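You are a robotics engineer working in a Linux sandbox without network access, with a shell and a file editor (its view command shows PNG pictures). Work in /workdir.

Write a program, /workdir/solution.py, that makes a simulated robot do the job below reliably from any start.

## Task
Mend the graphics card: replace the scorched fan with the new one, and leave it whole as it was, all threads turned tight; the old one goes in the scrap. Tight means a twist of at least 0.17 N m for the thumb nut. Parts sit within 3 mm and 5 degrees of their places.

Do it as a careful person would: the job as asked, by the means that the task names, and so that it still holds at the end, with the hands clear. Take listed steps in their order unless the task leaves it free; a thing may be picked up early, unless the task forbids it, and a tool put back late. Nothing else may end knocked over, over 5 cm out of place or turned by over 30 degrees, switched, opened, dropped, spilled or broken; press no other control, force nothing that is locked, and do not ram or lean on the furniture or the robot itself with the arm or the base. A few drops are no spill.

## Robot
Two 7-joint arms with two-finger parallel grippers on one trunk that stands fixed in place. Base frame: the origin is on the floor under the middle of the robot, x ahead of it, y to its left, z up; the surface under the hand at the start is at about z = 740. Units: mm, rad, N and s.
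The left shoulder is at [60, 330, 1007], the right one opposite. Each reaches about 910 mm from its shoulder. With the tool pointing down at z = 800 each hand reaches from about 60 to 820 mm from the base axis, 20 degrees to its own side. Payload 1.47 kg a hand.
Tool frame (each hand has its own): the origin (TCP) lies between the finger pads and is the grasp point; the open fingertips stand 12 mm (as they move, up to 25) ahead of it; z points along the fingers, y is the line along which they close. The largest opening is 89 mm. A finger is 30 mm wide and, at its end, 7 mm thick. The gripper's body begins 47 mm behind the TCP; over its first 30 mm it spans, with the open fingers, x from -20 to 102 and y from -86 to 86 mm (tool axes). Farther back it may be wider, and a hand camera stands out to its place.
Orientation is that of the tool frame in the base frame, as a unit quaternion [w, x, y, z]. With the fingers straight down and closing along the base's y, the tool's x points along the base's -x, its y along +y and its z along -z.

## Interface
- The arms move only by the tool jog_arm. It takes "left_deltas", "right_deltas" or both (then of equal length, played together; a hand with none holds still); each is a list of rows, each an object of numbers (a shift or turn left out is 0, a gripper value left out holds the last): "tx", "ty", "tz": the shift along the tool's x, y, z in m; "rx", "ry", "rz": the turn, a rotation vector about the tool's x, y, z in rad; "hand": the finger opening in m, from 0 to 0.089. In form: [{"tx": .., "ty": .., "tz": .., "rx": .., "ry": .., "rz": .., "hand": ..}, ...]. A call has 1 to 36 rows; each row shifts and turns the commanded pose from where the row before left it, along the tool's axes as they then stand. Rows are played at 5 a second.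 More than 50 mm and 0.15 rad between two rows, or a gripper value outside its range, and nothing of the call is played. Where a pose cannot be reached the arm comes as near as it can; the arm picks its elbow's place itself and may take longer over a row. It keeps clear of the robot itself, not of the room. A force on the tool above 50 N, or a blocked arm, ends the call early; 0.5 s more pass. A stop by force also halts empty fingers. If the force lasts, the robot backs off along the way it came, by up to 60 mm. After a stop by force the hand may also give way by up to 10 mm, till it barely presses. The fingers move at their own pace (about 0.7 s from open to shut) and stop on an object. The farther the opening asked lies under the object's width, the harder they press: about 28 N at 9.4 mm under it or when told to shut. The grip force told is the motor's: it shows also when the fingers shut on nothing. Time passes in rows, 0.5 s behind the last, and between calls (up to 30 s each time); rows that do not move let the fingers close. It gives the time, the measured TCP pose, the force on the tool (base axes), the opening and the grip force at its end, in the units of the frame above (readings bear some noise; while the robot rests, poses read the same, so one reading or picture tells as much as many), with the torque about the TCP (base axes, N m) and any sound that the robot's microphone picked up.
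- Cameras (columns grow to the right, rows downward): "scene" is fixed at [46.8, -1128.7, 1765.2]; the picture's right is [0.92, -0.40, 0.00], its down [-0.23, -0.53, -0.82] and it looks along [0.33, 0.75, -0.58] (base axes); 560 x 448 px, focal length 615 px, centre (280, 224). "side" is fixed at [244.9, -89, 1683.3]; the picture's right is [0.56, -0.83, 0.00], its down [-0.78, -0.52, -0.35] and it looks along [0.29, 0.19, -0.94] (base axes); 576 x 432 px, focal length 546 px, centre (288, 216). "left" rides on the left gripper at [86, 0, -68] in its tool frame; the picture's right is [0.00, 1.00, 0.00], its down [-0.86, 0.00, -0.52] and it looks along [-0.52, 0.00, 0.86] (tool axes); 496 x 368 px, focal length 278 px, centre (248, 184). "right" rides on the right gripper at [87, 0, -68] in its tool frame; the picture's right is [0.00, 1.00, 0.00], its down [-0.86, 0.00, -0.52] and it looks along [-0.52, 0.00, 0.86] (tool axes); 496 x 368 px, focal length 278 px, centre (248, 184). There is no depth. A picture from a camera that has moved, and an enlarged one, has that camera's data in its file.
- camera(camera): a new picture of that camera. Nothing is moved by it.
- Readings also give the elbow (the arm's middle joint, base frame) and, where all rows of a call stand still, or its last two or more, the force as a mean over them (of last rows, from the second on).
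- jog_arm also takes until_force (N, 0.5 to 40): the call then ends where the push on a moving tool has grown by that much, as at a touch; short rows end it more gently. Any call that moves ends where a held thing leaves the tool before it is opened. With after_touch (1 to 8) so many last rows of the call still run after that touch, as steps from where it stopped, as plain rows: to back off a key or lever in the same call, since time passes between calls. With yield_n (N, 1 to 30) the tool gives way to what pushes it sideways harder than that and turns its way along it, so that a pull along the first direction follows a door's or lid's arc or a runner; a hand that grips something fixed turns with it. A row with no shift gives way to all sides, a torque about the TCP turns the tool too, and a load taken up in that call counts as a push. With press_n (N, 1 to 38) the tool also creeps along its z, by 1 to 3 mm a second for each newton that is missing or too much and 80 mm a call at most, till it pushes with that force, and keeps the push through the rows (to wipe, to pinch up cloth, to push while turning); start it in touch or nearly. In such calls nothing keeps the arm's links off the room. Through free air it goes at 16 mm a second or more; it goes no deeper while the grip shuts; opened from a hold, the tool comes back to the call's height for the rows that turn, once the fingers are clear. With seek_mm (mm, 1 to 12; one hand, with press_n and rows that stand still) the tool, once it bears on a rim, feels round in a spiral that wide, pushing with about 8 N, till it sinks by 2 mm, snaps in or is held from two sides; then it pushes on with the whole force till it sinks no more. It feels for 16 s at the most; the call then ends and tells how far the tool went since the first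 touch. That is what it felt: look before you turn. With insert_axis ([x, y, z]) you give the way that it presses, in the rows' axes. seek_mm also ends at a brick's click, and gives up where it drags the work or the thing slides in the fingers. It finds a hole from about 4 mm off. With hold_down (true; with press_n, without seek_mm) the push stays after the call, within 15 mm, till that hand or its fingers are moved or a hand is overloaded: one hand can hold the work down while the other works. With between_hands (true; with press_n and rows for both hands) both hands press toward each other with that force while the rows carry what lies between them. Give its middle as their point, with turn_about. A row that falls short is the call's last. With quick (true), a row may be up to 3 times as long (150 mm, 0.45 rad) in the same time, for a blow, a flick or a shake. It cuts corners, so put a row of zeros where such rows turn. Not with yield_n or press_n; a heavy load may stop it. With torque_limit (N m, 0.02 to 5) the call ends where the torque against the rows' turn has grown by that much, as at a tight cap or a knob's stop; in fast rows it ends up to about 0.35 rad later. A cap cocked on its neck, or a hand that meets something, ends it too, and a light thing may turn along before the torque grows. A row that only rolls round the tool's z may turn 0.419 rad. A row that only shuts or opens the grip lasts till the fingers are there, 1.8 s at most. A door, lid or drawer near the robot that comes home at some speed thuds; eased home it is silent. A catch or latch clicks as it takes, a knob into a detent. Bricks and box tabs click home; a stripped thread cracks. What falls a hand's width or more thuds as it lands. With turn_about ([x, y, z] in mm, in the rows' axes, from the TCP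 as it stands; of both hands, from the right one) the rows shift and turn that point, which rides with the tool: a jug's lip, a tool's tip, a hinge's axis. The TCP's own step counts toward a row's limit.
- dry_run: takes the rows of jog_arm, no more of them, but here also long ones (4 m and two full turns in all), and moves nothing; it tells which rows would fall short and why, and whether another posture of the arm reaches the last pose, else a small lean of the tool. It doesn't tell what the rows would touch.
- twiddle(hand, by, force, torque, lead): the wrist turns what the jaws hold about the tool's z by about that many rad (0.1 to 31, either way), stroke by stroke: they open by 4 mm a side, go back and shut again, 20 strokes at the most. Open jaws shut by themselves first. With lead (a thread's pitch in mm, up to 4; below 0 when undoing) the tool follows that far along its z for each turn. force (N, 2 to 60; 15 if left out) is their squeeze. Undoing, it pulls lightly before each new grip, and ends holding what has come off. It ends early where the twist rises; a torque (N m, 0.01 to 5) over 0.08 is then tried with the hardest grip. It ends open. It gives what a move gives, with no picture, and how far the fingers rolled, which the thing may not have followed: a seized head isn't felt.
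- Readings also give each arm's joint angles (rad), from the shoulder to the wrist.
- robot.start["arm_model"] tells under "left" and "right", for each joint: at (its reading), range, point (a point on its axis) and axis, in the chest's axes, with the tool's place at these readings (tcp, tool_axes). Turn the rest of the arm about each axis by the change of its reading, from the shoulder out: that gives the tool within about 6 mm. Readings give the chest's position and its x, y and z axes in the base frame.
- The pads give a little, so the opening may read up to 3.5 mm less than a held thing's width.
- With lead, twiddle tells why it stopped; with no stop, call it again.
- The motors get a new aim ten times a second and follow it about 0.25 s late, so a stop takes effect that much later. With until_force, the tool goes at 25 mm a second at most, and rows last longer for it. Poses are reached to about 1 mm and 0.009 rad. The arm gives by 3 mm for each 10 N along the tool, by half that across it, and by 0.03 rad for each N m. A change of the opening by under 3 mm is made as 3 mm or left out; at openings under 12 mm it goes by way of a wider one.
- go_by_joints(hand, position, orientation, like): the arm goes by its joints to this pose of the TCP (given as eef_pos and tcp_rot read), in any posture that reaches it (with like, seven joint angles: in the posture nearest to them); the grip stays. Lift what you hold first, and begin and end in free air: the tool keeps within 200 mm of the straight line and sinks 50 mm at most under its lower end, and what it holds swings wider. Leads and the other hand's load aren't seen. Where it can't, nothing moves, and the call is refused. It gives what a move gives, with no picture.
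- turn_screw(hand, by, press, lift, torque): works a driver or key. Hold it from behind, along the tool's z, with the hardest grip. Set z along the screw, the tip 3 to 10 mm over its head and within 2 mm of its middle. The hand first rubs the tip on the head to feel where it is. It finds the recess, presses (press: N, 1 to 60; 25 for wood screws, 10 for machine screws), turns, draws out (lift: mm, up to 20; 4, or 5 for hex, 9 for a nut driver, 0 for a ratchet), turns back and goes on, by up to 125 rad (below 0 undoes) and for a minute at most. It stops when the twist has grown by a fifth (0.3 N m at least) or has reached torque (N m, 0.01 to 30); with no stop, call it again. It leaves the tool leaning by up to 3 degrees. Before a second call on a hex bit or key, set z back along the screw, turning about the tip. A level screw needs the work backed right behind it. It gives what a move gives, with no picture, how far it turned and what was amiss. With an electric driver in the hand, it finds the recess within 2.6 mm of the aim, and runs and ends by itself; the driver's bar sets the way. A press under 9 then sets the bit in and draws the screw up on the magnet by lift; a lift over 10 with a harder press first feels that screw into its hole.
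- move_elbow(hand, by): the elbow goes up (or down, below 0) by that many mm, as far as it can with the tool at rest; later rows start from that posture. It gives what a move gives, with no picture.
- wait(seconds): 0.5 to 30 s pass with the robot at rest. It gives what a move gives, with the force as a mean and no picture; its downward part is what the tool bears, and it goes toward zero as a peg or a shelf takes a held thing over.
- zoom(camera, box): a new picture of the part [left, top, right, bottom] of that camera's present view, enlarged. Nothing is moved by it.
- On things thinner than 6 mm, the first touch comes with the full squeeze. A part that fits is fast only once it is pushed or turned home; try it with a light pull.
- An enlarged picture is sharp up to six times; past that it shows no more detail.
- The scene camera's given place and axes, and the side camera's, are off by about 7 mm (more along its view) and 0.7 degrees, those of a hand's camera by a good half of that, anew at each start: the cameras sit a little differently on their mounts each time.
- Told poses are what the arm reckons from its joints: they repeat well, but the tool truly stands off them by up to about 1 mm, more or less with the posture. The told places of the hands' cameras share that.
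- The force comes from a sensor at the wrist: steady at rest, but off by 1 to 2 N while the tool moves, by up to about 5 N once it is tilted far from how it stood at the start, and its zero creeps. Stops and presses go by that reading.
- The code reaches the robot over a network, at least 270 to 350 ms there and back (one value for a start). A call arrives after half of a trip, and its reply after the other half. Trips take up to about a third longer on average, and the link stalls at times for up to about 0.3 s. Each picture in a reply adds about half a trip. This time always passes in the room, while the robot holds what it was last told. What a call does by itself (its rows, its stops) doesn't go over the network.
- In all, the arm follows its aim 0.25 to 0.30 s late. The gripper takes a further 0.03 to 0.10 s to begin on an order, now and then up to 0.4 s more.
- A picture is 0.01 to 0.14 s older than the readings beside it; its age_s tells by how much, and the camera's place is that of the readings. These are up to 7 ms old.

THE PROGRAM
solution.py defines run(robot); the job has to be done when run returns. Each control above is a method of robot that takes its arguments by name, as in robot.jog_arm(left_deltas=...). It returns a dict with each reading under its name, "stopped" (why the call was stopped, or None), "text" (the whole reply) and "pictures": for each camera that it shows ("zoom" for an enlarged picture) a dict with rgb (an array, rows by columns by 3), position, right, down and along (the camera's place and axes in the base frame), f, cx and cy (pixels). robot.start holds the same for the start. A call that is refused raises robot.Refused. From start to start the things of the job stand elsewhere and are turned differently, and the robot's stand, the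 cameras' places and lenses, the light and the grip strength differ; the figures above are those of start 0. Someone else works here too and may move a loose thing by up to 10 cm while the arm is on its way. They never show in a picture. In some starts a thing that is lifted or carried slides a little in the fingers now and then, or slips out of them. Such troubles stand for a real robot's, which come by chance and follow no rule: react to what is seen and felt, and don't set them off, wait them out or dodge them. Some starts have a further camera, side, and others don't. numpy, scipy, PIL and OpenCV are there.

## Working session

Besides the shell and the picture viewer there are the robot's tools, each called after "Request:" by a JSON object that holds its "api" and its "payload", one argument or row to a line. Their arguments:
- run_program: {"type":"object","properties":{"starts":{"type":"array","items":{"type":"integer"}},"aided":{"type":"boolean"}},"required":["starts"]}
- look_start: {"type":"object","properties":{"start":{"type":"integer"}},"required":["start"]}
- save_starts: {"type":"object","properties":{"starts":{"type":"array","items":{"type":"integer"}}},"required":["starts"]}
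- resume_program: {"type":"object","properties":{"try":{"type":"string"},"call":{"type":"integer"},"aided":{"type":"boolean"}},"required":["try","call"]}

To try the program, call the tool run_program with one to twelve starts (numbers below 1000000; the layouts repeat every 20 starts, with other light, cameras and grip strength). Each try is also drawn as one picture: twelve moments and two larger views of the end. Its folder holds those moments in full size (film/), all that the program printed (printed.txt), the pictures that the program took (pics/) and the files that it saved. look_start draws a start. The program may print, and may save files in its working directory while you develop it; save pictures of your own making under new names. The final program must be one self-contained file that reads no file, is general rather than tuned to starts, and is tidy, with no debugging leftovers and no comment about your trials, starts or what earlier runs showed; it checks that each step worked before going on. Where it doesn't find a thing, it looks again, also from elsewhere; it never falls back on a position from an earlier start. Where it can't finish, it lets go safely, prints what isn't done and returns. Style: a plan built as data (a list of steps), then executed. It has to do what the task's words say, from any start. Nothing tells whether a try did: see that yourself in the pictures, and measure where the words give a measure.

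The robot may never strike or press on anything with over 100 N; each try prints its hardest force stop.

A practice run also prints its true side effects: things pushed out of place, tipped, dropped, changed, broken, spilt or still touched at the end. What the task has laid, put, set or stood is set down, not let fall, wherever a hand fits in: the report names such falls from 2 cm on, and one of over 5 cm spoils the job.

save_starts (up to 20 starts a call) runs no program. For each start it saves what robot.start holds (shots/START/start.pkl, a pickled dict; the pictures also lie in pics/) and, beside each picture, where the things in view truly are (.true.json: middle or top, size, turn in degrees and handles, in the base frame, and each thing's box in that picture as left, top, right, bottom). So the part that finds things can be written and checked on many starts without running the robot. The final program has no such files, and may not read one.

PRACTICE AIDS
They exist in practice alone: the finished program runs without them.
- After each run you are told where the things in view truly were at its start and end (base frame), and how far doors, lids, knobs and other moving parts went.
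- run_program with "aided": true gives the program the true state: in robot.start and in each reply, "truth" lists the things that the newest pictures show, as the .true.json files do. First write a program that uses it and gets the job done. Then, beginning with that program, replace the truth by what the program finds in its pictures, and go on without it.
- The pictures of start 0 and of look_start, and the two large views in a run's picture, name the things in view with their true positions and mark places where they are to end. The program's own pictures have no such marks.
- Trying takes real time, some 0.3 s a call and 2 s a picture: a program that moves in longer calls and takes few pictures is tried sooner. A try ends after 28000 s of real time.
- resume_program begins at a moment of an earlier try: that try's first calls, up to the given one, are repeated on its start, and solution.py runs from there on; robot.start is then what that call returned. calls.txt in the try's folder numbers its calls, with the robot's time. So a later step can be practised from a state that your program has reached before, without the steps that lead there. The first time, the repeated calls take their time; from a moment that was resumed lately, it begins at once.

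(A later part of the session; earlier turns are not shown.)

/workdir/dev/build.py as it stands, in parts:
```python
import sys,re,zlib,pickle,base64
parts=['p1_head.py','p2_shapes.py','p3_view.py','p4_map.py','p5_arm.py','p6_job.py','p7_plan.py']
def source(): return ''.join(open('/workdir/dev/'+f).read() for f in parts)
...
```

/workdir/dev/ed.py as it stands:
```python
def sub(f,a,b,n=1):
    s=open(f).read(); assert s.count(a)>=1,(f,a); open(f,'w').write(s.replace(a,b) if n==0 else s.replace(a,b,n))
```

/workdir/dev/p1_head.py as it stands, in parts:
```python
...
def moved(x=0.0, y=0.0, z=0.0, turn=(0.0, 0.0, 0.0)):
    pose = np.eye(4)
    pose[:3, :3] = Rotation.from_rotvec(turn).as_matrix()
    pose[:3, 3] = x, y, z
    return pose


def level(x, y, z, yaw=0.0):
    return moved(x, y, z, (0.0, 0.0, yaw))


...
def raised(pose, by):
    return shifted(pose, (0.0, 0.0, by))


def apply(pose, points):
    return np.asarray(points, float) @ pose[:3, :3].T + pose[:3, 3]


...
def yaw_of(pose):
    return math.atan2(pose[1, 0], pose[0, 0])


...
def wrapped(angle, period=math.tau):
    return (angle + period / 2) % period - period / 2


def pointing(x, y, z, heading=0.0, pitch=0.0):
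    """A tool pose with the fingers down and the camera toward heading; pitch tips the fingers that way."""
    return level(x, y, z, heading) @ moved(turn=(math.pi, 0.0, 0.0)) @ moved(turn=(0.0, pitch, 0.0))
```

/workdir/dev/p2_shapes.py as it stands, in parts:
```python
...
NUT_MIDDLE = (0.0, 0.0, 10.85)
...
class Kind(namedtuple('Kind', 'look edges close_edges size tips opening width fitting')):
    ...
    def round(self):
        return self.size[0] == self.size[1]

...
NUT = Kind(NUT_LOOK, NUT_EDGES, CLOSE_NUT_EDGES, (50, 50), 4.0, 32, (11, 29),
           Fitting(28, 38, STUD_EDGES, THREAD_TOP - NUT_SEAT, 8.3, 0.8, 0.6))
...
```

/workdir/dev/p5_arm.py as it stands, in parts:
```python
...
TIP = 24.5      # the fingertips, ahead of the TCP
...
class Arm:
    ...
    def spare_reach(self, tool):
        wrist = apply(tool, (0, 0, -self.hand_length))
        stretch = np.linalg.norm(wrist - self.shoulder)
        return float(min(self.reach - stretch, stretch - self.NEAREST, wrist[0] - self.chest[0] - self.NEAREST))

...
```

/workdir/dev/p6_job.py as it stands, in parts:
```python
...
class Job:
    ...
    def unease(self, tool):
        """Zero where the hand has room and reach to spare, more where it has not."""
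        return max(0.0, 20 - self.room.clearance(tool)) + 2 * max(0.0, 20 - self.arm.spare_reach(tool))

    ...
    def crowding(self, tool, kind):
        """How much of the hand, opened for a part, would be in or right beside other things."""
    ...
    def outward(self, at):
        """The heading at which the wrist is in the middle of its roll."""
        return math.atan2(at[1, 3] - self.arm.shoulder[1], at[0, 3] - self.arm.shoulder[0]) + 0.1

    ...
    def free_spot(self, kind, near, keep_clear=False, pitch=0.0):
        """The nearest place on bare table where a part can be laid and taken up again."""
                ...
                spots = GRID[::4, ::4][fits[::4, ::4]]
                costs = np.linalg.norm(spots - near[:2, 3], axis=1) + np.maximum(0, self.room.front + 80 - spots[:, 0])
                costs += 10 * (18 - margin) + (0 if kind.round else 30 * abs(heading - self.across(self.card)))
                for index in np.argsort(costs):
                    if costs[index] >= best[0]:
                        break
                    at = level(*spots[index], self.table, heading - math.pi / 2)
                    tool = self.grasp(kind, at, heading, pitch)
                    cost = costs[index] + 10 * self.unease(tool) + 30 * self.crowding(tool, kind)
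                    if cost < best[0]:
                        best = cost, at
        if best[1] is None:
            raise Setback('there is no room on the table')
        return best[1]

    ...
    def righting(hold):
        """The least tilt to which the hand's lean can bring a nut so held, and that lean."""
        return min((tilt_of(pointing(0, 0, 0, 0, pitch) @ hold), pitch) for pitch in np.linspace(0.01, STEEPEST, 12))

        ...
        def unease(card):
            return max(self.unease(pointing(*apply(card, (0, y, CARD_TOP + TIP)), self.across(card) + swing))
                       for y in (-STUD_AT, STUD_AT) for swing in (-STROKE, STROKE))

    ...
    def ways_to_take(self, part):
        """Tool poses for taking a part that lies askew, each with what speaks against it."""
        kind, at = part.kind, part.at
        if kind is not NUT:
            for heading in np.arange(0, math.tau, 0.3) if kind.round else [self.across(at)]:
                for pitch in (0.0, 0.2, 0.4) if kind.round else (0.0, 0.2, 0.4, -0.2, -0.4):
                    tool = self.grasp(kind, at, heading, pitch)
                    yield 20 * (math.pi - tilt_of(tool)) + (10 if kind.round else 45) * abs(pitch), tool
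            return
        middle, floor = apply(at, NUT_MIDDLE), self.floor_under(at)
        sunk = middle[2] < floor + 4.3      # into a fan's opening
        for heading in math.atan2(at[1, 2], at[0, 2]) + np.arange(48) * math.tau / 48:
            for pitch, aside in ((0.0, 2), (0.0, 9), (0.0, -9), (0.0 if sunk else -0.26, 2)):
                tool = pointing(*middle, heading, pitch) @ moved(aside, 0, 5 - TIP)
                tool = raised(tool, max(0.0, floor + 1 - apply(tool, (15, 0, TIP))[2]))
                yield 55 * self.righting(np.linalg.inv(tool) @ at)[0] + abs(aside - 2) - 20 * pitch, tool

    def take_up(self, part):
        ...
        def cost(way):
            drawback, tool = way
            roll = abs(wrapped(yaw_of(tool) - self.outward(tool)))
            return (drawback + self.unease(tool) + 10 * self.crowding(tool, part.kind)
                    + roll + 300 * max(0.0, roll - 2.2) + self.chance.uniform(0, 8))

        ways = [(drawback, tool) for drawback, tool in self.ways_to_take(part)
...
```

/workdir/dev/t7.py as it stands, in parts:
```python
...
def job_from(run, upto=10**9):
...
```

```bash
cd /workdir && ./lv.sh 053_start138 150 215 170 | head -120; cat dev/gym2.py; cat lv.sh gl.sh lg.sh
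```

```text
150 472.5 jog 4 {} p=[757.3, 144.2, 843.8] h=53.4 w=24.4 f=[-0.2, 0.3, 0.2] 
 held far nut off [ 2. -0.6 -0.1] tilt 52 yaw -93
 [150 472s] SAG 19.9 [759. 144. 843.]
151 473.6 jog 1 {} p=[757.2, 144.5, 843.1] h=53.4 w=24.4 f=[-0.1, 0.3, 0.0] 
 held far nut off [ 2.6 -0.9 0.2] tilt 52 yaw -93
 [151 474s] SETBACK the arm did not get there: None
152 474.7 jog 1 {} p=[757.2, 144.5, 843.0] h=53.4 w=24.4 f=[-0.1, 0.3, -0.1] 
 held far nut off [ 2.6 -0.9 0.1] tilt 52 yaw -93
 [152 475s] turn over [87. 55.] [752. 164.] 1.0
 [152 475s] SAG 15.1 [744. 151. 841.]
153 476.0 jog 1 {} p=[755.0, 145.8, 861.6] h=53.4 w=24.4 f=[-0.1, 0.5, -0.1] 
 held far nut off [ 2.4 -0.6 -0.3] tilt 52 yaw -93
154 478.5 fly p=[744.5, 150.9, 859.1] h=59.3 w=24.4 f=[-0.1, 0.6, -0.1] 
 held far nut off [ 2.2 -0.9 0.2] tilt 52 yaw -93
155 479.7 jog 1 {} p=[743.7, 151.0, 841.0] h=59.3 w=24.4 f=[-0.3, 0.5, -0.6] 
 held far nut off [ 2.9 -1.6 0.1] tilt 52 yaw -93
156 481.4 fly p=[744.3, 151.2, 841.8] h=59.6 w=24.4 f=[-0.1, 0.2, 0.8] 
 held far nut off [ 2.5 -1.2 0.4] tilt 78 yaw -79
157 483.1 fly p=[744.5, 151.4, 841.6] h=59.4 w=24.4 f=[0.4, 0.3, 0.3] 
 held far nut off [ 2.3 -1. 0.4] tilt 104 yaw -67
158 484.2 jog 1 {} p=[744.3, 151.0, 832.8] h=59.5 w=24.4 f=[0.5, 0.4, 0.6] 
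 held far nut off [ 2.5 -1. 0.9] tilt 104 yaw -67
159 487.3 jog 11 {'uf': 4} p=[744.2, 150.5, 781.5] h=59.5 w=24.4 f=[0.4, 0.2, 0.3] 
 held far nut off [ 2.5 -0.6 0.4] tilt 104 yaw -67
160 489.5 jog 18 {'uf': 2.5} p=[744.6, 150.8, 775.0] h=59.3 w=24.4 f=[1.0, 0.4, 0.9] stopped in row 7 force on the tool changed by as much as was asked; the c 
 held far nut off [ 3.1 -1.3 0.4] tilt 104 yaw -67
161 491.1 jog 18 {'uf': 2.5} p=[744.8, 150.8, 774.7] h=59.4 w=24.4 f=[0.7, 0.7, 1.1] stopped in row 4 force on the tool changed by as much as was asked; the c 
 held far nut off [ 2.5 -1.5 0.7] tilt 104 yaw -67
 [161 491s] set down far nut [744. 151.] True 8.56
162 492.6 jog 2 {} p=[744.7, 151.1, 775.5] h=59.4 w=31.5 f=[2.6, -0.2, 2.8] 
163 494.8 jog 7 {} p=[744.0, 151.1, 836.0] h=59.3 w=32.0 f=[0.3, 0.0, 0.2] 
164 496.3 jog 2 {} p=[744.0, 151.2, 836.1] h=59.6 w=0.0 f=[0.3, 0.1, 0.5] 
165 498.2 fly p=[694.8, 180.2, 862.8] h=26.7 w=0.0 f=[0.0, 0.8, -0.2] 
166 501.1 fly p=[646.8, 210.0, 889.5] h=0.2 w=0.0 f=[-0.1, 0.7, 0.2] 
167 501.1 cam
168 503.1 fly p=[721.9, 154.7, 889.3] h=0.1 w=0.0 f=[0.0, 1.0, 0.1] 
169 503.1 cam
170 505.1 fly p=[646.9, 99.5, 889.8] h=0.3 w=0.0 f=[0.0, 0.8, 0.0] 
171 505.1 cam
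 [171 505s] inspect guess far nut [752. 164. 740.] 0.88 11
 [171 505s] nut 209 [752.6 161.9 739.8] [-85. 0.]
 [171 505s] nut 228 [752.4 161.5 739.8] [-73. 47.]
 [171 505s] nut 297 [752.5 162.5 739.8] [-110. 90.]
 [171 505s] nut 201 [753.9 163.7 739.8] [-148. 180.]
 [171 505s] nut 259 [751.8 161.8 740.7] [-11. 134.]
 [171 505s] inspect far nut [752. 164. 740.] [752.5 162.5 751.8] 90.0 297 0.88
 [171 505s] take up [750. 156. 770.] [-110. 15.] 12 0.0
172 511.7 jog 2 {} p=[647.0, 99.7, 889.4] h=0.2 w=38.0 f=[-0.1, 1.1, 0.2] 
173 514.8 fly p=[746.6, 145.9, 835.8] h=-109.8 w=38.0 f=[0.1, 0.5, 0.4] 
174 516.2 jog 3 {} p=[745.9, 144.7, 813.5] h=-109.7 w=38.0 f=[0.0, 0.6, 0.2] 
175 520.3 jog 16 {'uf': 3} p=[750.2, 155.8, 770.0] h=-109.7 w=38.0 f=[-0.1, 0.5, 0.3] 
176 521.8 jog 2 {} p=[750.2, 155.8, 770.2] h=-109.7 w=22.1 f=[0.0, 0.4, 0.4] 
 [176 522s] hold far nut [-12.61 0.09 22.36] 22.1
177 525.2 jog 13 {'uf': 6} p=[750.4, 155.9, 800.0] h=-109.7 w=22.1 f=[0.0, 0.6, 0.0] 
 held far nut off [-0.6 -0. 0.8] tilt 90 yaw 90
 [177 525s] turn over [20. 55.] [752. 164.] 1.1
178 526.9 jog 4 {} p=[749.9, 155.8, 837.4] h=-109.7 w=22.1 f=[0.3, 0.6, -0.1] 
 held far nut off [0.4 0.1 0.9] tilt 90 yaw 90
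 [178 527s] REFUSED [745. 151. 847.] [60. 0.] [ 0.52 1.1 -0.45 0.81 0.15 1.26 -1.66]
179 529.0 jog 22 {} p=[747.9, 154.7, 838.9] h=-82.3 w=22.1 f=[0.0, 0.1, -0.1] 
 held far nut off [ 0.4 -0.2 0.3] tilt 89 yaw 88
 [179 529s] SETBACK the arm did not get there: None
180 530.0 jog 1 {} p=[748.1, 155.3, 838.8] h=-82.3 w=22.1 f=[0.0, 0.4, 0.0] 
 held far nut off [-0. -0. 0.3] tilt 89 yaw 88
 [180 530s] turn over [20. 55.] [752. 164.] 1.1
 [180 530s] REFUSED [745. 151. 848.] [60. 0.] [ 0.42 1.28 -0.44 0.42 0.17 1.51 -1.18]
181 531.5 jog 18 {} p=[746.1, 155.9, 839.3] h=-78.1 w=22.1 f=[0.1, 0.3, 0.2] 
 held far nut off [-0.3 -0.6 0.8] tilt 88 yaw 88
 [181 532s] SETBACK the arm did not get there: None
182 532.5 jog 1 {} p=[746.0, 155.9, 838.9] h=-78.2 w=22.1 f=[0.2, 0.5, 0.0] 
 held far nut off [-0.4 -0.8 0.5] tilt 88 yaw 88
 [182 532s] turn over [20. 55.] [752. 164.] 1.1
 [182 532s] REFUSED [745. 151. 848.] [60. 0.] [ 0.39 1.33 -0.43 0.32 0.18 1.56 -1.1 ]
183 534.0 jog 18 {} p=[744.8, 156.0, 838.4] h=-74.2 w=22.1 f=[-0.1, 0.4, 0.1] 
 held far nut off [-0.4 -0.4 0.9] tilt 88 yaw 88
 [183 534s] SETBACK the arm did not get there: None
184 535.1 jog 1 {} p=[744.8, 156.1, 838.4] h=-74.2 w=22.1 f=[0.0, 0.3, 0.2] 
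 held far nut off [-0.3 -0.4 0.9] tilt 88 yaw 88
 [184 535s] turn over [20. 55.] [752. 164.] 1.1
 [184 535s] REFUSED [745. 151. 848.] [60. 0.] [ 0.39 1.34 -0.43 0.31 0.18 1.57 -1.04]
185 536.7 jog 17 {} p=[742.3, 156.8, 838.9] h=-66.2 w=22.1 f=[-0.4, 0.5, -0.1] 
 held far nut off [ 0.2 -0.7 1.1] tilt 87 yaw 88
 [185 537s] SETBACK the arm did not get there: None
186 542.5 jog 25 {'uf': 2.5} p=[742.6, 156.7, 771.0] h=-66.3 w=22.1 f=[0.4, 0.5, 0.8] stopped in row 25 force on the tool changed by as much as was asked; the 
 held far nut off [-0.2 -0.5 0.3] tilt 87 yaw 87
187 544.0 jog 2 {} p=[742.6, 156.7, 771.0] h=-66.3 w=32.4 f=[0.1, 0.4, 0.3] 
188 545.0 jog 1 {} p=[742.6, 156.7, 771.0] h=-66.3 w=32.4 f=[0.1, 0.5, 0.1] 
189 546.4 jog 2 {} p=[742.6, 156.7, 771.0] h=-66.3 w=38.4 f=[0.2, 0.4, 0.3] 
190 548.7 jog 7 {} p=[742.7, 156.9, 835.8] h=-66.3 w=38.4 f=[0.1, 0.3, 0.1] 
191 551.3 fly p=[631.0, 208.5, 947.9] h=-34.2 w=38.4 f=[0.0, 0.6, 0.4] 
192 553.7 fly p=[519.8, 260.0, 1059.8] h=-0.1 w=38.4 f=[0.0, 0.9, 0.4] 


# ---------------------------------------------------------------- drop practice
_G = {'rng': None}
def _truth(arm, part, here):
    r = arm.call('camera', camera='scene'); r2 = arm.call('camera', camera='left')
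    name = {'old fan': 'scorched fan', 'new fan': 'fan', 'shroud': 'fan shroud'}.get(part.name, 'thumb nut')
    ts = [t for t in r.get('truth', []) + r2.get('truth', []) if t['name'] == name]
    job = _JOBS[-1]
    other = {'near nut': job.card @ moved(0, STUD_AT, 54), 'far nut': job.card @ moved(0, -STUD_AT, 54), 'new fan': job.card @ moved(-part.seat[0, 3], 0, 38)}.get(part.name)
    if other is not None: ts = [t for t in ts if np.linalg.norm(t['centre'] - other[:3, 3]) > 9]
    t = min(ts, key=lambda t: np.linalg.norm(t['centre'][:2] - here[:2])) if ts else {}
    return t.get('centre'), t.get('tilt'), t and np.round(between(job.card, moved(*t['centre']))[0])
def _drop_once(job, name, done):
    part, arm = job.parts[name], job.arm
    if _G['rng'] is None:
        _G['rng'] = np.random.default_rng(int(np.asarray(arm.robot.start['pictures']['left']['rgb'], np.int64).sum()) + SEED)
    rng = _G['rng']
    if done:
        LOG('RECOVERED', part.place, np.round(part.at[:3, 3]), *_truth(arm, part, part.at[:3, 3])); done.clear()
        return
    if part.place == 'card':
        if part.kind is SHROUD: job.take_off_shroud()
        elif part.kind is NUT: job.take_off_nut(name)
        else: job.take_off_fan(part, job.card); job.park()
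    job.pick_up(part, job.seat_of(part))
    job.rise()
    fitting = NEW_FAN.fitting if name == 'old fan' else part.kind.fitting
    tool = job.tool_for(job.seat_of(part), job.across(job.card) + STROKE if part.kind is NUT else None)
    heading = yaw_of(tool)
    way = [arm.aim, shifted(tool, (-fitting.back * math.cos(heading), -fitting.back * math.sin(heading), fitting.up)), raised(tool, fitting.up), raised(tool, fitting.depth + 8)]
    leg = rng.choice(3, p=(0.65, 0.2, 0.15))
    for k in range(leg): arm.glide(way[k + 1], 25)
    rows = rows_between(arm.aim, way[leg + 1], 14 if part.kind is NUT else 25)
    k = int(len(rows) * rng.random() ** 0.6)
    rows = [dict(r) for r in rows[:k + 3]]
    rows[k]['hand'] = (arm.width + 8) / 1000
    arm.play(rows + [{}]); arm.play([grip_row(0), {}])
    here = (arm.at @ job.hold)[:3, 3]
    LOG('DROP', name, 'from', np.round(between(job.card, moved(*here))[0]), 'to', *_truth(arm, part, here))
    done.append(1)
    raise Setback('dropped')
_upto = {'near nut': 7, 'far nut': 8, 'shroud': 9, 'new fan': 10}[PART]
PLAN[:] = PLAN[:_upto] + [Step('drop', _drop_once, (PART, [])) for _ in range(COUNT)]
if PART == 'shroud': PLAN[9:9] = []
#!/bin/bash
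# lv.sh run from to [width]: calls and logs between two call numbers
awk -v a=$2 -v b=$3 '/^[0-9]/{n=$1} n>=a&&n<=b' /workdir/runs/$1/log.txt | grep -v -E "^      (truth|joints)" | sed 's/  */ /g; s/ house=[0-9]*//; s/jog_arm/jog/; s/go_by_joints 0 {}/fly/; s/camera 0 {}.*/cam/; s/(left hand): the //; s/until_force/uf/' | cut -c1-${4:-140}
#!/bin/bash
# gl.sh run [maxlines]: gym log
for d in /workdir/runs/$1*; do echo "== $(basename $d)"; /workdir/lg.sh $(basename $d) "DROP|RECOV|SETBACK|inspect|take up|turn over|set down" ${3:-125} | grep -v "SETBACK dropped" | sed -n '/DROP/,$p' | sed 's/ [0-9]*s\]/]/; s/near nut //; s/\. / /g; s/\.\]/]/g; s/\.0\b//g' | head -${2:-30}; done
#!/bin/bash
# lg.sh run [pattern] : LOG lines without truth
grep -v "^[0-9]" /workdir/runs/$1/log.txt | grep -v -E "^      (truth|held|joints)" | grep -E "${2:-.}" | sed 's/^ *//; s/  */ /g' | cut -c1-${3:-150}
```

```bash
cd /workdir/dev && mkdir -p bak5 && cp p*.py bak5/ && python3 - <<'E'
from ed import sub
sub('p6_job.py', """                    cost = costs[index] + 10 * self.unease(tool) + 30 * self.crowding(tool, kind)
""", """                    unease = self.unease(tool)
                    if pitch > 0.5:     # the hand comes over the spot upright
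                        unease += self.unease(pointing(*spots[index], self.table + 150, heading))
                    cost = costs[index] + 10 * unease + 30 * self.crowding(tool, kind)
""")
sub('p6_job.py', """            for pitch, aside in ((0.0, 2), (0.0, 9), (0.0, -9), (0.0 if sunk else -0.26, 2)):
                tool = pointing(*middle, heading, pitch) @ moved(aside, 0, 5 - TIP)
                tool = raised(tool, max(0.0, floor + 1 - apply(tool, (15, 0, TIP))[2]))
                yield 55 * self.righting(np.linalg.inv(tool) @ at)[0] + abs(aside - 2) - 20 * pitch, tool
""", """            for pitch, aside in [(0.0, 2), (0.0, 9), (0.0, -9)] + ([] if sunk else [(-0.26, 2), (0.35, -4)]):
                tool = pointing(*middle, heading, pitch) @ moved(aside, 0, 5 - TIP)
                tool = raised(tool, max(0.0, floor + 1 - apply(tool, [(15, 0, TIP), (-15, 0, TIP)])[:, 2].min()))
                yield 55 * self.righting(np.linalg.inv(tool) @ at)[0] + abs(aside - 2) + 20 * abs(pitch), tool
""")
sub('p6_job.py', """            return (drawback + self.unease(tool) + 10 * self.crowding(tool, part.kind)
                    + roll + 300 * max(0.0, roll - 2.2) + self.chance.uniform(0, 8))
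""", """            out_of_reach = max(0.0, 5 - self.arm.spare_reach(raised(tool, 70)))
            return (drawback + self.unease(tool) + 10 * self.crowding(tool, part.kind) + 20 * out_of_reach
                    + roll + 300 * max(0.0, roll - 2.2) + self.chance.uniform(0, 8))
""")
E
cat t7.py t8.py; cat dbg.py
```

```text
from dd import *
import glob
def job_from(run, upto=10**9):
    V,F,S=dump(run)
    n=max(k for k in S if k<=upto); d=pickle.loads(S[n][1])
    st=pickle.load(open(glob.glob('/workdir/shots/*/start.pkl')[0],'rb'))
    class R: start=st
    j=Job(R)
    for k,v in d.items():
        if k=='parts':
            for n,p in v.items(): j.parts[n].__dict__.update(p)
        elif k=='room': j.room=Room.__new__(Room); j.room.__dict__.update(v)
        elif k=='aim': j.arm.aim=v
        else: setattr(j,k,v)
    return j,V,F
if __name__=='__main__':
    j,V,F=job_from('046_start122')
    j.parts['shroud'].place='hand'
    at=j.free_spot(SHROUD,moved(514,156,880),pitch=0.0); print(at[:3,3],math.degrees(j.across(at)))
from t7 import *
import re
for run,n,at0 in (('046_start122',168,moved(514,156,870)),('046_start121',358,moved(481,225,880))):
    j,V,F=job_from(run,n)
    L=open(f'/workdir/runs/{run}/log.txt').read()
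    k=[int(m) for m in re.findall(r'\[(\d+) \d+s\] spot card',L) if int(m)<n][-1]
    j.free=bare_wood([V[q] for q in sorted(V) if q<=k][-3:],j.table)
    j.parts['shroud'].place='hand'
    for pitch in (0,0.2,-0.2):
        at=j.free_spot(SHROUD,at0,pitch=pitch); t=j.grasp(SHROUD,at,j.across(at),pitch)
        t=raised(t,880-t[2,3])
        print(run,pitch,at[:3,3],round(math.degrees(j.across(at))),j.unease(t),j.arm.spare_reach(t),j.arm.solve(t,1), j.room.wall)


# ---------------------------------------------------------------- development logging
import pickle
_LINES = []
_STATE = {'n': 0, 't': 0.0}
def LOG(*a):
    _LINES.append(f"   [{_STATE['n']} {_STATE['t']:.0f}s] " + ' '.join(str(x) for x in a))
_call = Arm.call
_VIEWS = []
def _logged(self, control, **k):
    _before = self.joints
    r0 = _call(self, control, **k)
    if control == 'go_by_joints':
        _low = lambda q: min(self.forward(_before + s * (q - _before))[0][2, 3] for s in np.linspace(0, 1, 21))
        _LINES.append(f"      joints off {abs(self.joints - k['like']).max():.2f} low {_low(np.array(k['like'])):.0f} true low {_low(self.joints):.0f} from {np.round(_before, 2).tolist()} like {np.round(k['like'], 2).tolist()} got {np.round(self.joints, 2).tolist()}")
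    r = {**self.reply, 'stopped': None, **r0}
    _STATE['n'] += 1; _STATE['t'] = r['time_s']
    rows = k.get('left_deltas', [])
    opts = {a: b for a, b in k.items() if a in ('until_force', 'torque_limit', 'by', 'torque')}
    _, ax = self.forward(self.joints)
    house = r['left_elbow'][1] + 130 * ax[1]
    extra = [l for l in r['text'].split('\n') if l and not l.startswith(('left', 'right', 'chest', 'time_s', 'hardest', 'stops so', 'stopped', 'truth', 'picture'))]
    _LINES.append(f"{_STATE['n']} {r['time_s']:.1f} {control} {len(rows)} {opts} p={r['left_eef_pos']} h={math.degrees(yaw_of(self.at)):.1f} w={r['left_grip_width']} f={r['left_wrist_force']} house={house:.0f} {(r['stopped'] or '')[:90]} {' '.join(extra)[:200] if control not in ('camera', 'zoom') else ''}")
    if control in ('camera', 'zoom') and r.get('truth'):
        _LINES.append('      truth ' + '; '.join(f"{t['name'].split()[-1][:4] if t['name'][:4]!='scor' else 'old'} {' '.join('%.0f'%v for v in t.get('centre', t.get('top')))} y{t.get('yaw'):.0f} t{t.get('tilt', '')}" for t in r['truth'] if t['name'] in ('thumb nut', 'graphics card', 'fan', 'scorched fan', 'fan shroud', 'scrap tray')))
    job = _JOBS[-1] if _JOBS else None
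    if job is not None and getattr(job, 'held', None) and r0.get('truth'):
        name = {'old fan': 'scorched fan', 'new fan': 'fan', 'shroud': 'fan shroud'}.get(job.held.name, 'thumb nut')
        half = {'fan shroud': 18, 'thumb nut': 8}.get(name, 10.3)
        guess = apply(self.at @ job.hold, (0, 0, half))
        ts = [t for t in r0['truth'] if t['name'] == name]
        if ts:
            t = min(ts, key=lambda t: np.linalg.norm(t['centre'] - guess))
            _LINES.append(f"      held {job.held.name} off {np.round((t['centre'] - guess) @ self.at[:3, :3], 1)} tilt {t.get('tilt')} yaw {wrapped(t['yaw'] - math.degrees(yaw_of(self.at)), 360):.0f}")
    return r0
Arm.call = _logged
_vinit = View.__init__
def _vlog(self, picture, tool, opening, wood, mount):
    _vinit(self, picture, tool, opening, wood, mount)
    _VIEWS.append(dict(n=_STATE['n'], picture=dict(picture, rgb=cv2.imencode('.png', np.asarray(picture['rgb']))[1]), tool=tool, opening=opening, wood=wood, mount=mount))
    self.n = _STATE['n']
View.__init__ = _vlog
_FITS = []
_fit = fit
def fit(shape, views, pose, freedom, reach=6.0, mount_freedom=None):
    f = _fit(shape, views, pose, freedom, reach, mount_freedom)
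    _FITS.append(dict(n=[v.n for v in views], shape=tuple(shape), guess=pose, freedom=freedom, reach=reach, result=tuple(f)))
    return f
_JOBS = []
_STATES = {}
_jinit = Job.__init__
def _jlog(self, robot):
    _jinit(self, robot); _JOBS.append(self)
Job.__init__ = _jlog
def _snapshot(job):
    d = {k: v for k, v in job.__dict__.items() if k not in ('robot', 'arm', 'parts', 'held', 'room', 'last_view')}
    d['parts'] = {n: {k: v for k, v in p.__dict__.items() if k != 'kind'} for n, p in job.parts.items()}
    d['room'] = job.room and job.room.__dict__
    d['aim'] = job.arm.aim
    return pickle.dumps(d)
def _wrap(i, step):
    def action(job, *a):
        _STATES.setdefault(_STATE['n'], (i, _snapshot(job)))
        return step.action(job, *a)
    return step._replace(action=action)
PLAN[:] = [_wrap(i, s) for i, s in enumerate(PLAN)]
_run = run
def run(robot):
    try:
        _run(robot)
    except Exception:
        import traceback; LOG(traceback.format_exc()); print(traceback.format_exc()[-900:])
    finally:
        open('log.txt', 'w').write('\n'.join(_LINES) + '\n')
        import zlib
        open('dump.bin', 'wb').write(zlib.compress(pickle.dumps(dict(views=_VIEWS, fits=_FITS, states=_STATES)), 1))
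```

```bash
cd /workdir/dev && cat > t10.py <<'E'
from t7 import *
j,V,F=job_from('053_start138',171)
print({n:(p.place, None if p.at is None else np.round(p.at[:3,3])) for n,p in j.parts.items()})
j.parts['far nut'].place='hand'
for near in (moved(750,156,800),moved(800,100,800), moved(600,300,800)):
    at=j.free_spot(NUT,near,pitch=0.96); print(near[:2,3], '->', at[:2,3], j.arm.spare_reach(pointing(*at[:2,3],850)))
nut=j.parts['far nut']
for x,y in ((752,162),(790,150),(820,200),(600,300)):
  for tilt,hd in ((math.pi/2,0.5),(math.pi/2,2.5),(0.0,0),(math.pi,0)):
    nut.at=level(x,y,0,hd)@moved(turn=(0,tilt,0))@moved(z=-NUT_MIDDLE[2]); nut.at[2,3]+=752 if tilt==math.pi/2 else (750.85 if tilt==0 else 745.2)
    def cost(way):
        drawback, tool = way
        roll = abs(wrapped(yaw_of(tool) - j.outward(tool)))
        out_of_reach = max(0.0, 5 - j.arm.spare_reach(raised(tool, 70)))
        return (drawback + j.unease(tool) + 10 * j.crowding(tool, NUT) + 20 * out_of_reach + roll + 300 * max(0.0, roll - 2.2))
    w=min(j.ways_to_take(nut),key=cost); t=w[1]
    print((x,y),round(tilt,1),hd,'cost',round(cost(w)),'yaw',round(math.degrees(yaw_of(t))),'pitch',round(math.degrees(math.asin(t[2,0]))),'spare',round(j.arm.spare_reach(raised(t,70))))
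E
python3 t10.py
```

```text
{'near nut': ('table', array([472., 148., 740.])), 'far nut': ('card', None), 'shroud': ('card', None), 'old fan': ('card', None), 'new fan': ('table', array([688., 374., 740.]))}
[750. 156.] -> [744. 228.] 27.437767288286977
[800. 100.] -> [744. 220.] 26.221708749089316
[600. 300.] -> [536. 308.] 239.92102034263945
(752, 162) 1.6 0.5 cost 58 yaw 44 pitch 0 spare 13
(752, 162) 1.6 2.5 cost 41 yaw 113 pitch -15 spare 49
(752, 162) 0.0 0 cost 13 yaw -8 pitch 20 spare 104
(752, 162) 3.1 0 cost 113 yaw 112 pitch -15 spare 48
(790, 150) 1.6 0.5 cost 90 yaw 29 pitch 20 spare 37
(790, 150) 1.6 2.5 cost 76 yaw 121 pitch -15 spare 17
(790, 150) 0.0 0 cost 33 yaw -8 pitch 20 spare 64
(790, 150) 3.1 0 cost 150 yaw 120 pitch -15 spare 16
(820, 200) 1.6 0.5 cost 110 yaw 29 pitch 20 spare 23
(820, 200) 1.6 2.5 cost 122 yaw -14 pitch 20 spare 45
(820, 200) 0.0 0 cost 53 yaw -15 pitch 20 spare 45
(820, 200) 3.1 0 cost 192 yaw -15 pitch 20 spare 45
(600, 300) 1.6 0.5 cost 25 yaw 29 pitch -15 spare 119
(600, 300) 1.6 2.5 cost 31 yaw 128 pitch -15 spare 223
(600, 300) 0.0 0 cost 1 yaw 0 pitch 0 spare 176
(600, 300) 3.1 0 cost 111 yaw 0 pitch -15 spare 110
```

```bash
cd /workdir/dev && python3 - <<'E'
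from ed import sub
sub('p6_job.py', """                    if pitch > 0.5:     # the hand comes over the spot upright
                        unease += self.unease(pointing(*spots[index], self.table + 150, heading))
""", """                    if pitch > 0.5:     # the hand comes over the spot upright, and the nut may roll on
                        unease += self.unease(pointing(*(spots[index] + (30, 0)), self.table + 120, heading))
""")
E
python3 t10.py | head -4; python3 build.py gym2 77 'far nut' 4
```

```text
{'near nut': ('table', array([472., 148., 740.])), 'far nut': ('card', None), 'shroud': ('card', None), 'old fan': ('card', None), 'new fan': ('table', array([688., 374., 740.]))}
[750. 156.] -> [720. 228.] 50.960894656623054
[800. 100.] -> [720. 236.] 52.126533724154456
[600. 300.] -> [536. 308.] 239.92102034263945
built 1746 lines
```

Request:
{"api": "run_program", "payload": {
  "starts": [138,146,147,148],
  "aided": true
}}

```text
start 138: the program ran to its end; ended at 787 s after 335 calls; force stops 0; side effects: none; picture: runs/054_start138/film.png
truly, at the start (base frame, mm): graphics card middle [574.0, 117.0, 769.0], turned -103.0 degrees; fan shroud middle [576.0, 116.0, 784.0], turned -103.0 degrees; fan middle [687.0, 374.0, 750.0], turned 114.0 degrees; fan middle [566.0, 70.0, 778.0], turned -103.0 degrees; thumb nut middle [535.0, 125.0, 794.0], turned -103.0 degrees; thumb nut middle [617.0, 106.0, 794.0], turned -103.0 degrees; scorched fan middle [587.0, 162.0, 778.0], turned -103.0 degrees; scrap top [689.0, -123.0, 744.0], turned 90.0 degrees; key switch middle [570.0, -215.0, 748.0], turned -90.0 degrees; key switch middle [620.0, -215.0, 748.0], turned -90.0 degrees; key switch middle [570.0, -265.0, 748.0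], turned -90.0 degrees; scrap tray middle [689.0, -123.0, 750.0], turned -90.0 degrees; keypad circuit board middle [480.0, -315.0, 763.0], turned -90.0 degrees; key switch middle [670.0, -215.0, 748.0], turned -90.0 degrees; key switch middle [620.0, -265.0, 748.0], turned -90.0 degrees; key switch middle [670.0, -265.0, 748.0], turned -90.0 degrees
truly, at the end (base frame, mm): graphics card middle [575.0, 113.0, 769.0], turned -103.0 degrees; fan shroud middle [576.0, 112.0, 784.0], turned -102.0 degrees; fan middle [687.0, 374.0, 750.0], turned 114.0 degrees; fan middle [566.0, 67.0, 778.0], turned -104.0 degrees; thumb nut middle [470.0, 149.0, 748.0], turned 6.0 degrees; thumb nut middle [575.0, -52.0, 748.0], turned 61.0 degrees; scorched fan middle [587.0, 158.0, 778.0], turned -104.0 degrees; scrap top [689.0, -123.0, 744.0], turned 90.0 degrees; keypad circuit board middle [480.0, -315.0, 763.0], turned -90.0 degrees; switch plate middle [480.0, -485.0, 756.0], turned -90.0 degrees; plate rest middle [480.0, -485.0, 747.0], turned -90.0 degrees; key switch middle [570.0, -265.0, 748.0], turned -90.0 degrees; key switch middle [570.0, -215.0, 748.0], turned -90.0 degrees; scrap tray middle [689.0, -123.0, 750.0], turned -90.0 degrees; key switch middle [620.0, -265.0, 748.0], turned -90.0 degrees; macro pad case middle [622.0, -400.0, 750.0], turned -90.0 degrees
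While trying to drop: dropped.
While trying to drop: dropped.
While trying to drop: dropped.
While trying to drop: dropped.
Done: the new fan is in, both nuts are tight and the scorched fan is in the scrap.

start 146: the program ran to its end; ended at 970 s after 417 calls; force stops 0; side effects: none; picture: runs/054_start146/film.png
truly, at the start (base frame, mm): graphics card middle [418.0, 194.0, 769.0], turned -95.0 degrees; fan shroud middle [420.0, 193.0, 784.0], turned -95.0 degrees; fan middle [570.0, 193.0, 750.0], turned 118.0 degrees; fan middle [416.0, 146.0, 778.0], turned -95.0 degrees; thumb nut middle [378.0, 197.0, 794.0], turned -95.0 degrees; thumb nut middle [462.0, 189.0, 794.0], turned -95.0 degrees; scorched fan middle [425.0, 240.0, 778.0], turned -95.0 degrees; scrap top [490.0, -62.0, 744.0], turned 108.0 degrees; scrap tray middle [490.0, -62.0, 750.0], turned -72.0 degrees; key switch middle [470.0, -215.0, 748.0], turned -90.0 degrees; key switch middle [420.0, -215.0, 748.0], turned -90.0 degrees; key switch middle [520.0, -215.0, 748.0], turned -90.0 degrees; gold knob middle [575.0, -240.0, 748.0], turned -90.0 degrees; key switch middle [470.0, -265.0, 748.0], turned -90.0 degrees; key switch middle [420.0, -265.0, 748.0], turned -90.0 degrees; key switch middle [520.0, -265.0, 748.0], turned -90.0 degrees
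truly, at the end (base frame, mm): graphics card middle [415.0, 195.0, 769.0], turned -96.0 degrees; fan shroud middle [418.0, 195.0, 784.0], turned -95.0 degrees; fan middle [567.0, 250.0, 750.0], turned 118.0 degrees; fan middle [413.0, 147.0, 778.0], turned -94.0 degrees; thumb nut middle [297.0, 197.0, 748.0], turned 0.0 degrees; thumb nut middle [520.0, 67.0, 748.0], turned 159.0 degrees; scorched fan middle [422.0, 241.0, 778.0], turned -96.0 degrees; scrap top [490.0, -62.0, 744.0], turned 108.0 degrees; keypad circuit board middle [330.0, -315.0, 763.0], turned -90.0 degrees; board rest middle [330.0, -315.0, 747.0], turned -90.0 degrees; key switch middle [420.0, -265.0, 748.0], turned -90.0 degrees; scrap tray middle [490.0, -62.0, 750.0], turned -72.0 degrees; macro pad case middle [473.0, -400.0, 750.0], turned -90.0 degrees; key switch middle [470.0, -265.0, 748.0], turned -90.0 degrees; key switch middle [420.0, -215.0, 748.0], turned -90.0 degrees; switch plate middle [330.0, -485.0, 756.0], turned -90.0 degrees
While trying to drop: dropped.
While trying to drop: dropped.
While trying to drop: dropped.
While trying to drop: dropped.
Done: the new fan is in, both nuts are tight and the scorched fan is in the scrap.

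start 147: the program ran to its end; ended at 962 s after 408 calls; force stops 0; side effects: none; picture: runs/054_start147/film.png
truly, at the start (base frame, mm): graphics card middle [612.0, 174.0, 769.0], turned -55.0 degrees; fan shroud middle [614.0, 175.0, 784.0], turned -55.0 degrees; fan middle [720.0, 385.0, 750.0], turned 15.0 degrees; fan middle [641.0, 136.0, 778.0], turned -55.0 degrees; thumb nut middle [579.0, 150.0, 794.0], turned -55.0 degrees; thumb nut middle [648.0, 199.0, 794.0], turned -55.0 degrees; scorched fan middle [586.0, 213.0, 778.0], turned -55.0 degrees; scrap top [563.0, -50.0, 744.0], turned 122.0 degrees; scrap tray middle [563.0, -50.0, 750.0], turned -58.0 degrees; key switch middle [570.0, -165.0, 748.0], turned -90.0 degrees; keypad circuit board middle [480.0, -265.0, 763.0], turned -90.0 degrees; key switch middle [570.0, -215.0, 748.0], turned -90.0 degrees; key switch middle [620.0, -165.0, 748.0], turned -90.0 degrees; key switch middle [620.0, -215.0, 748.0], turned -90.0 degrees; key switch middle [670.0, -165.0, 748.0], turned -90.0 degrees
truly, at the end (base frame, mm): graphics card middle [610.0, 174.0, 769.0], turned -54.0 degrees; fan shroud middle [612.0, 174.0, 784.0], turned -55.0 degrees; fan middle [720.0, 385.0, 750.0], turned 15.0 degrees; fan middle [639.0, 136.0, 778.0], turned -55.0 degrees; thumb nut middle [527.0, 109.0, 748.0], turned 3.0 degrees; thumb nut middle [494.0, 162.0, 748.0], turned -175.0 degrees; scorched fan middle [584.0, 213.0, 778.0], turned -55.0 degrees; scrap top [563.0, -50.0, 744.0], turned 122.0 degrees; keypad circuit board middle [480.0, -265.0, 763.0], turned -90.0 degrees; scrap tray middle [563.0, -50.0, 750.0], turned -58.0 degrees; switch plate middle [480.0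, -435.0, 756.0], turned -90.0 degrees; plate rest middle [480.0, -435.0, 747.0], turned -90.0 degrees; key switch middle [570.0, -165.0, 748.0], turned -90.0 degrees; key switch middle [620.0, -165.0, 748.0], turned -90.0 degrees; key switch middle [570.0, -215.0, 748.0], turned -90.0 degrees; macro pad case middle [622.0, -350.0, 750.0], turned -90.0 degrees
While trying to drop: dropped.
While trying to drop: dropped.
While trying to drop: dropped.
While trying to drop: dropped.
Done: the new fan is in, both nuts are tight and the scorched fan is in the scrap.

start 148: the program ran to its end; ended at 861 s after 358 calls; force stops 0; side effects: none; picture: runs/054_start148/film.png
truly, at the start (base frame, mm): graphics card middle [706.0, 128.0, 769.0], turned -90.0 degrees; fan shroud middle [708.0, 128.0, 784.0], turned -90.0 degrees; fan middle [556.0, 94.0, 750.0], turned 21.0 degrees; fan middle [708.0, 81.0, 778.0], turned -90.0 degrees; thumb nut middle [666.0, 127.0, 794.0], turned -90.0 degrees; thumb nut middle [750.0, 128.0, 794.0], turned -90.0 degrees; scorched fan middle [708.0, 175.0, 778.0], turned -90.0 degrees; scrap top [597.0, -125.0, 744.0], turned 86.0 degrees; key switch middle [570.0, -215.0, 748.0], turned -90.0 degrees; scrap tray middle [597.0, -125.0, 750.0], turned -94.0 degrees; keypad circuit board middle [480.0, -315.0, 763.0], turned -90.0 degrees; key switch middle [570.0, -265.0, 748.0], turned -90.0 degrees; key switch middle [620.0, -215.0, 748.0], turned -90.0 degrees; key switch middle [620.0, -265.0, 748.0], turned -90.0 degrees; key switch middle [670.0, -215.0, 748.0], turned -90.0 degrees; key switch middle [670.0, -265.0, 748.0], turned -90.0 degrees
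truly, at the end (base frame, mm): graphics card middle [683.0, 131.0, 769.0], turned -87.0 degrees; fan shroud middle [685.0, 131.0, 784.0], turned -87.0 degrees; fan middle [556.0, 94.0, 750.0], turned 21.0 degrees; fan middle [687.0, 83.0, 778.0], turned -87.0 degrees; thumb nut middle [582.0, 5.0, 748.0], turned -4.0 degrees; thumb nut middle [724.0, 122.0, 797.0], turned -26.0 degrees; scorched fan middle [683.0, 177.0, 778.0], turned -88.0 degrees; scrap top [597.0, -125.0, 744.0], turned 86.0 degrees; keypad circuit board middle [480.0, -315.0, 763.0], turned -90.0 degrees; switch plate middle [480.0, -485.0, 756.0], turned -90.0 degrees; plate rest middle [480.0, -485.0, 747.0], turned -90.0 degrees; key switch middle [570.0, -265.0, 748.0], turned -90.0 degrees; key switch middle [570.0, -215.0, 748.0], turned -90.0 degrees; key switch middle [620.0, -265.0, 748.0], turned -90.0 degrees; macro pad case middle [622.0, -400.0, 750.0], turned -90.0 degrees; key switch middle [620.0, -215.0, 748.0], turned -90.0 degrees
While trying to drop: dropped.
While trying to drop: dropped.
While trying to drop: dropped.
While trying to drop: the far nut is not in the fingers.
While trying to drop: the far nut is not in the fingers.
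While trying to drop: the arm was stopped: stopped (left hand): the held thing left the tool; the commanded pose is now the measured one.
While trying to drop: the far nut is not in the fingers.
While trying to drop: the arm was stopped: stopped (left hand): the held thing left the tool; the commanded pose is now the measured one.
While trying to drop: the far nut is not in the fingers.
While trying to drop: the far nut is not in the fingers.
Not done: drop; drop.
```

```bash
cd /workdir && ./gl.sh 054_start148 70
```

```text
== 054_start148
[129] DROP far nut from [15 7 74] to [695, 125, 810] 0 [ 4 8 70]
[138] inspect guess far nut [698 126 788] 0.47 13
[138] inspect far nut [698 126 788] [695.6 125.9 813.4] 134.6 128 0.47
[138] take up [690 121 832] [-137 15] 0 0
[143] turn over [73 55] [576 180] 1
[149] set down far nut [567 168] True 0.46
[158] inspect guess far nut [570 180 740] 0.86 6
[158] inspect far nut [570 180 740] [570.1 179.3 752.1] 90 260 0.86
[158] take up [566 173 770] [-123 15] 0 0
[164] turn over [21 55] [568 180] 1
[171] set down far nut [560 168] True 0.36
[180] inspect guess far nut [566 178 740] 1 2
[180] inspect far nut [566 178 740] [565.9 177.3 751 ] 0 273 1
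[188] RECOVERED table [566 177 740] [566, 177, 748] 0 [ -54 -118 8]
[199] DROP far nut from [15 7 74] to [681, 108, 789] 90 [20 -6 49]
[208] inspect guess far nut [682 108 772] 0.71 12
[208] inspect far nut [682 108 772] [681.3 108.6 789.2] 153.4 229 0.71
[208] take up [681 100 812] [-89 0] 0 2.7
[214] turn over [99 55] [576 180] 0.9
[220] set down far nut [567 167] True -0.7
[229] inspect guess far nut [578 184 740] 0.98 14
[229] inspect far nut [578 184 740] [579.4 184.2 752.4] 47 328 0.98
[229] take up [581 186 772] [47 0] 0 0
[235] turn over [ 6 45] [576 188] 1
[241] set down far nut [570 178] True 0.58
[250] inspect guess far nut [576 188 740] 1 1
[250] inspect far nut [576 188 740] [575.8 187.2 751 ] 0 268 1
[258] RECOVERED table [576 187 740] [576, 187, 748] 0 [ -63 -108 8]
[271] DROP far nut from [ 1 43 66] to [716, 124, 798] 81 [ 5 30 58]
[281] inspect guess far nut [720 122 788] 0.68 11
[281] inspect far nut [720 122 788] [718.4 118.3 798.1] 90 206 0.68
[281] take up [717 112 816] [-106 15] 0 6.3
[286] SETBACK the far nut is not in the fingers
[296] inspect guess far nut [724 122 772] 0.73 6
[296] inspect far nut [724 122 772] [721.5 119.2 798.1] 90 258 0.73
[296] take up [720 112 816] [-105 15] 0 5.3
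[301] SETBACK the far nut is not in the fingers
[306] SETBACK the arm was stopped: stopped (left hand): the held thing left the tool; the commanded pose is now the meas
[315] inspect guess far nut [726 122 772] 0.7 7
[315] inspect far nut [726 122 772] [721.8 119.3 798.1] 90 248 0.7
[315] take up [719 113 816] [-116 15] 0 6.7
[320] SETBACK the far nut is not in the fingers
[325] SETBACK the arm was stopped: stopped (left hand): the held thing left the tool; the commanded pose is now the meas
[334] inspect guess far nut [724 120 788] 0.75 9
[334] inspect far nut [724 120 788] [723.3 118.7 798.1] 90 258 0.75
[334] take up [721 112 816] [-112 15] 0 6
[339] SETBACK the far nut is not in the fingers
[349] inspect guess far nut [724 120 788] 0.74 9
[349] inspect far nut [724 120 788] [723.8 118.7 798.1] 90 250 0.74
[349] take up [721 112 816] [-112 15] 0 6
[354] SETBACK the far nut is not in the fingers
```

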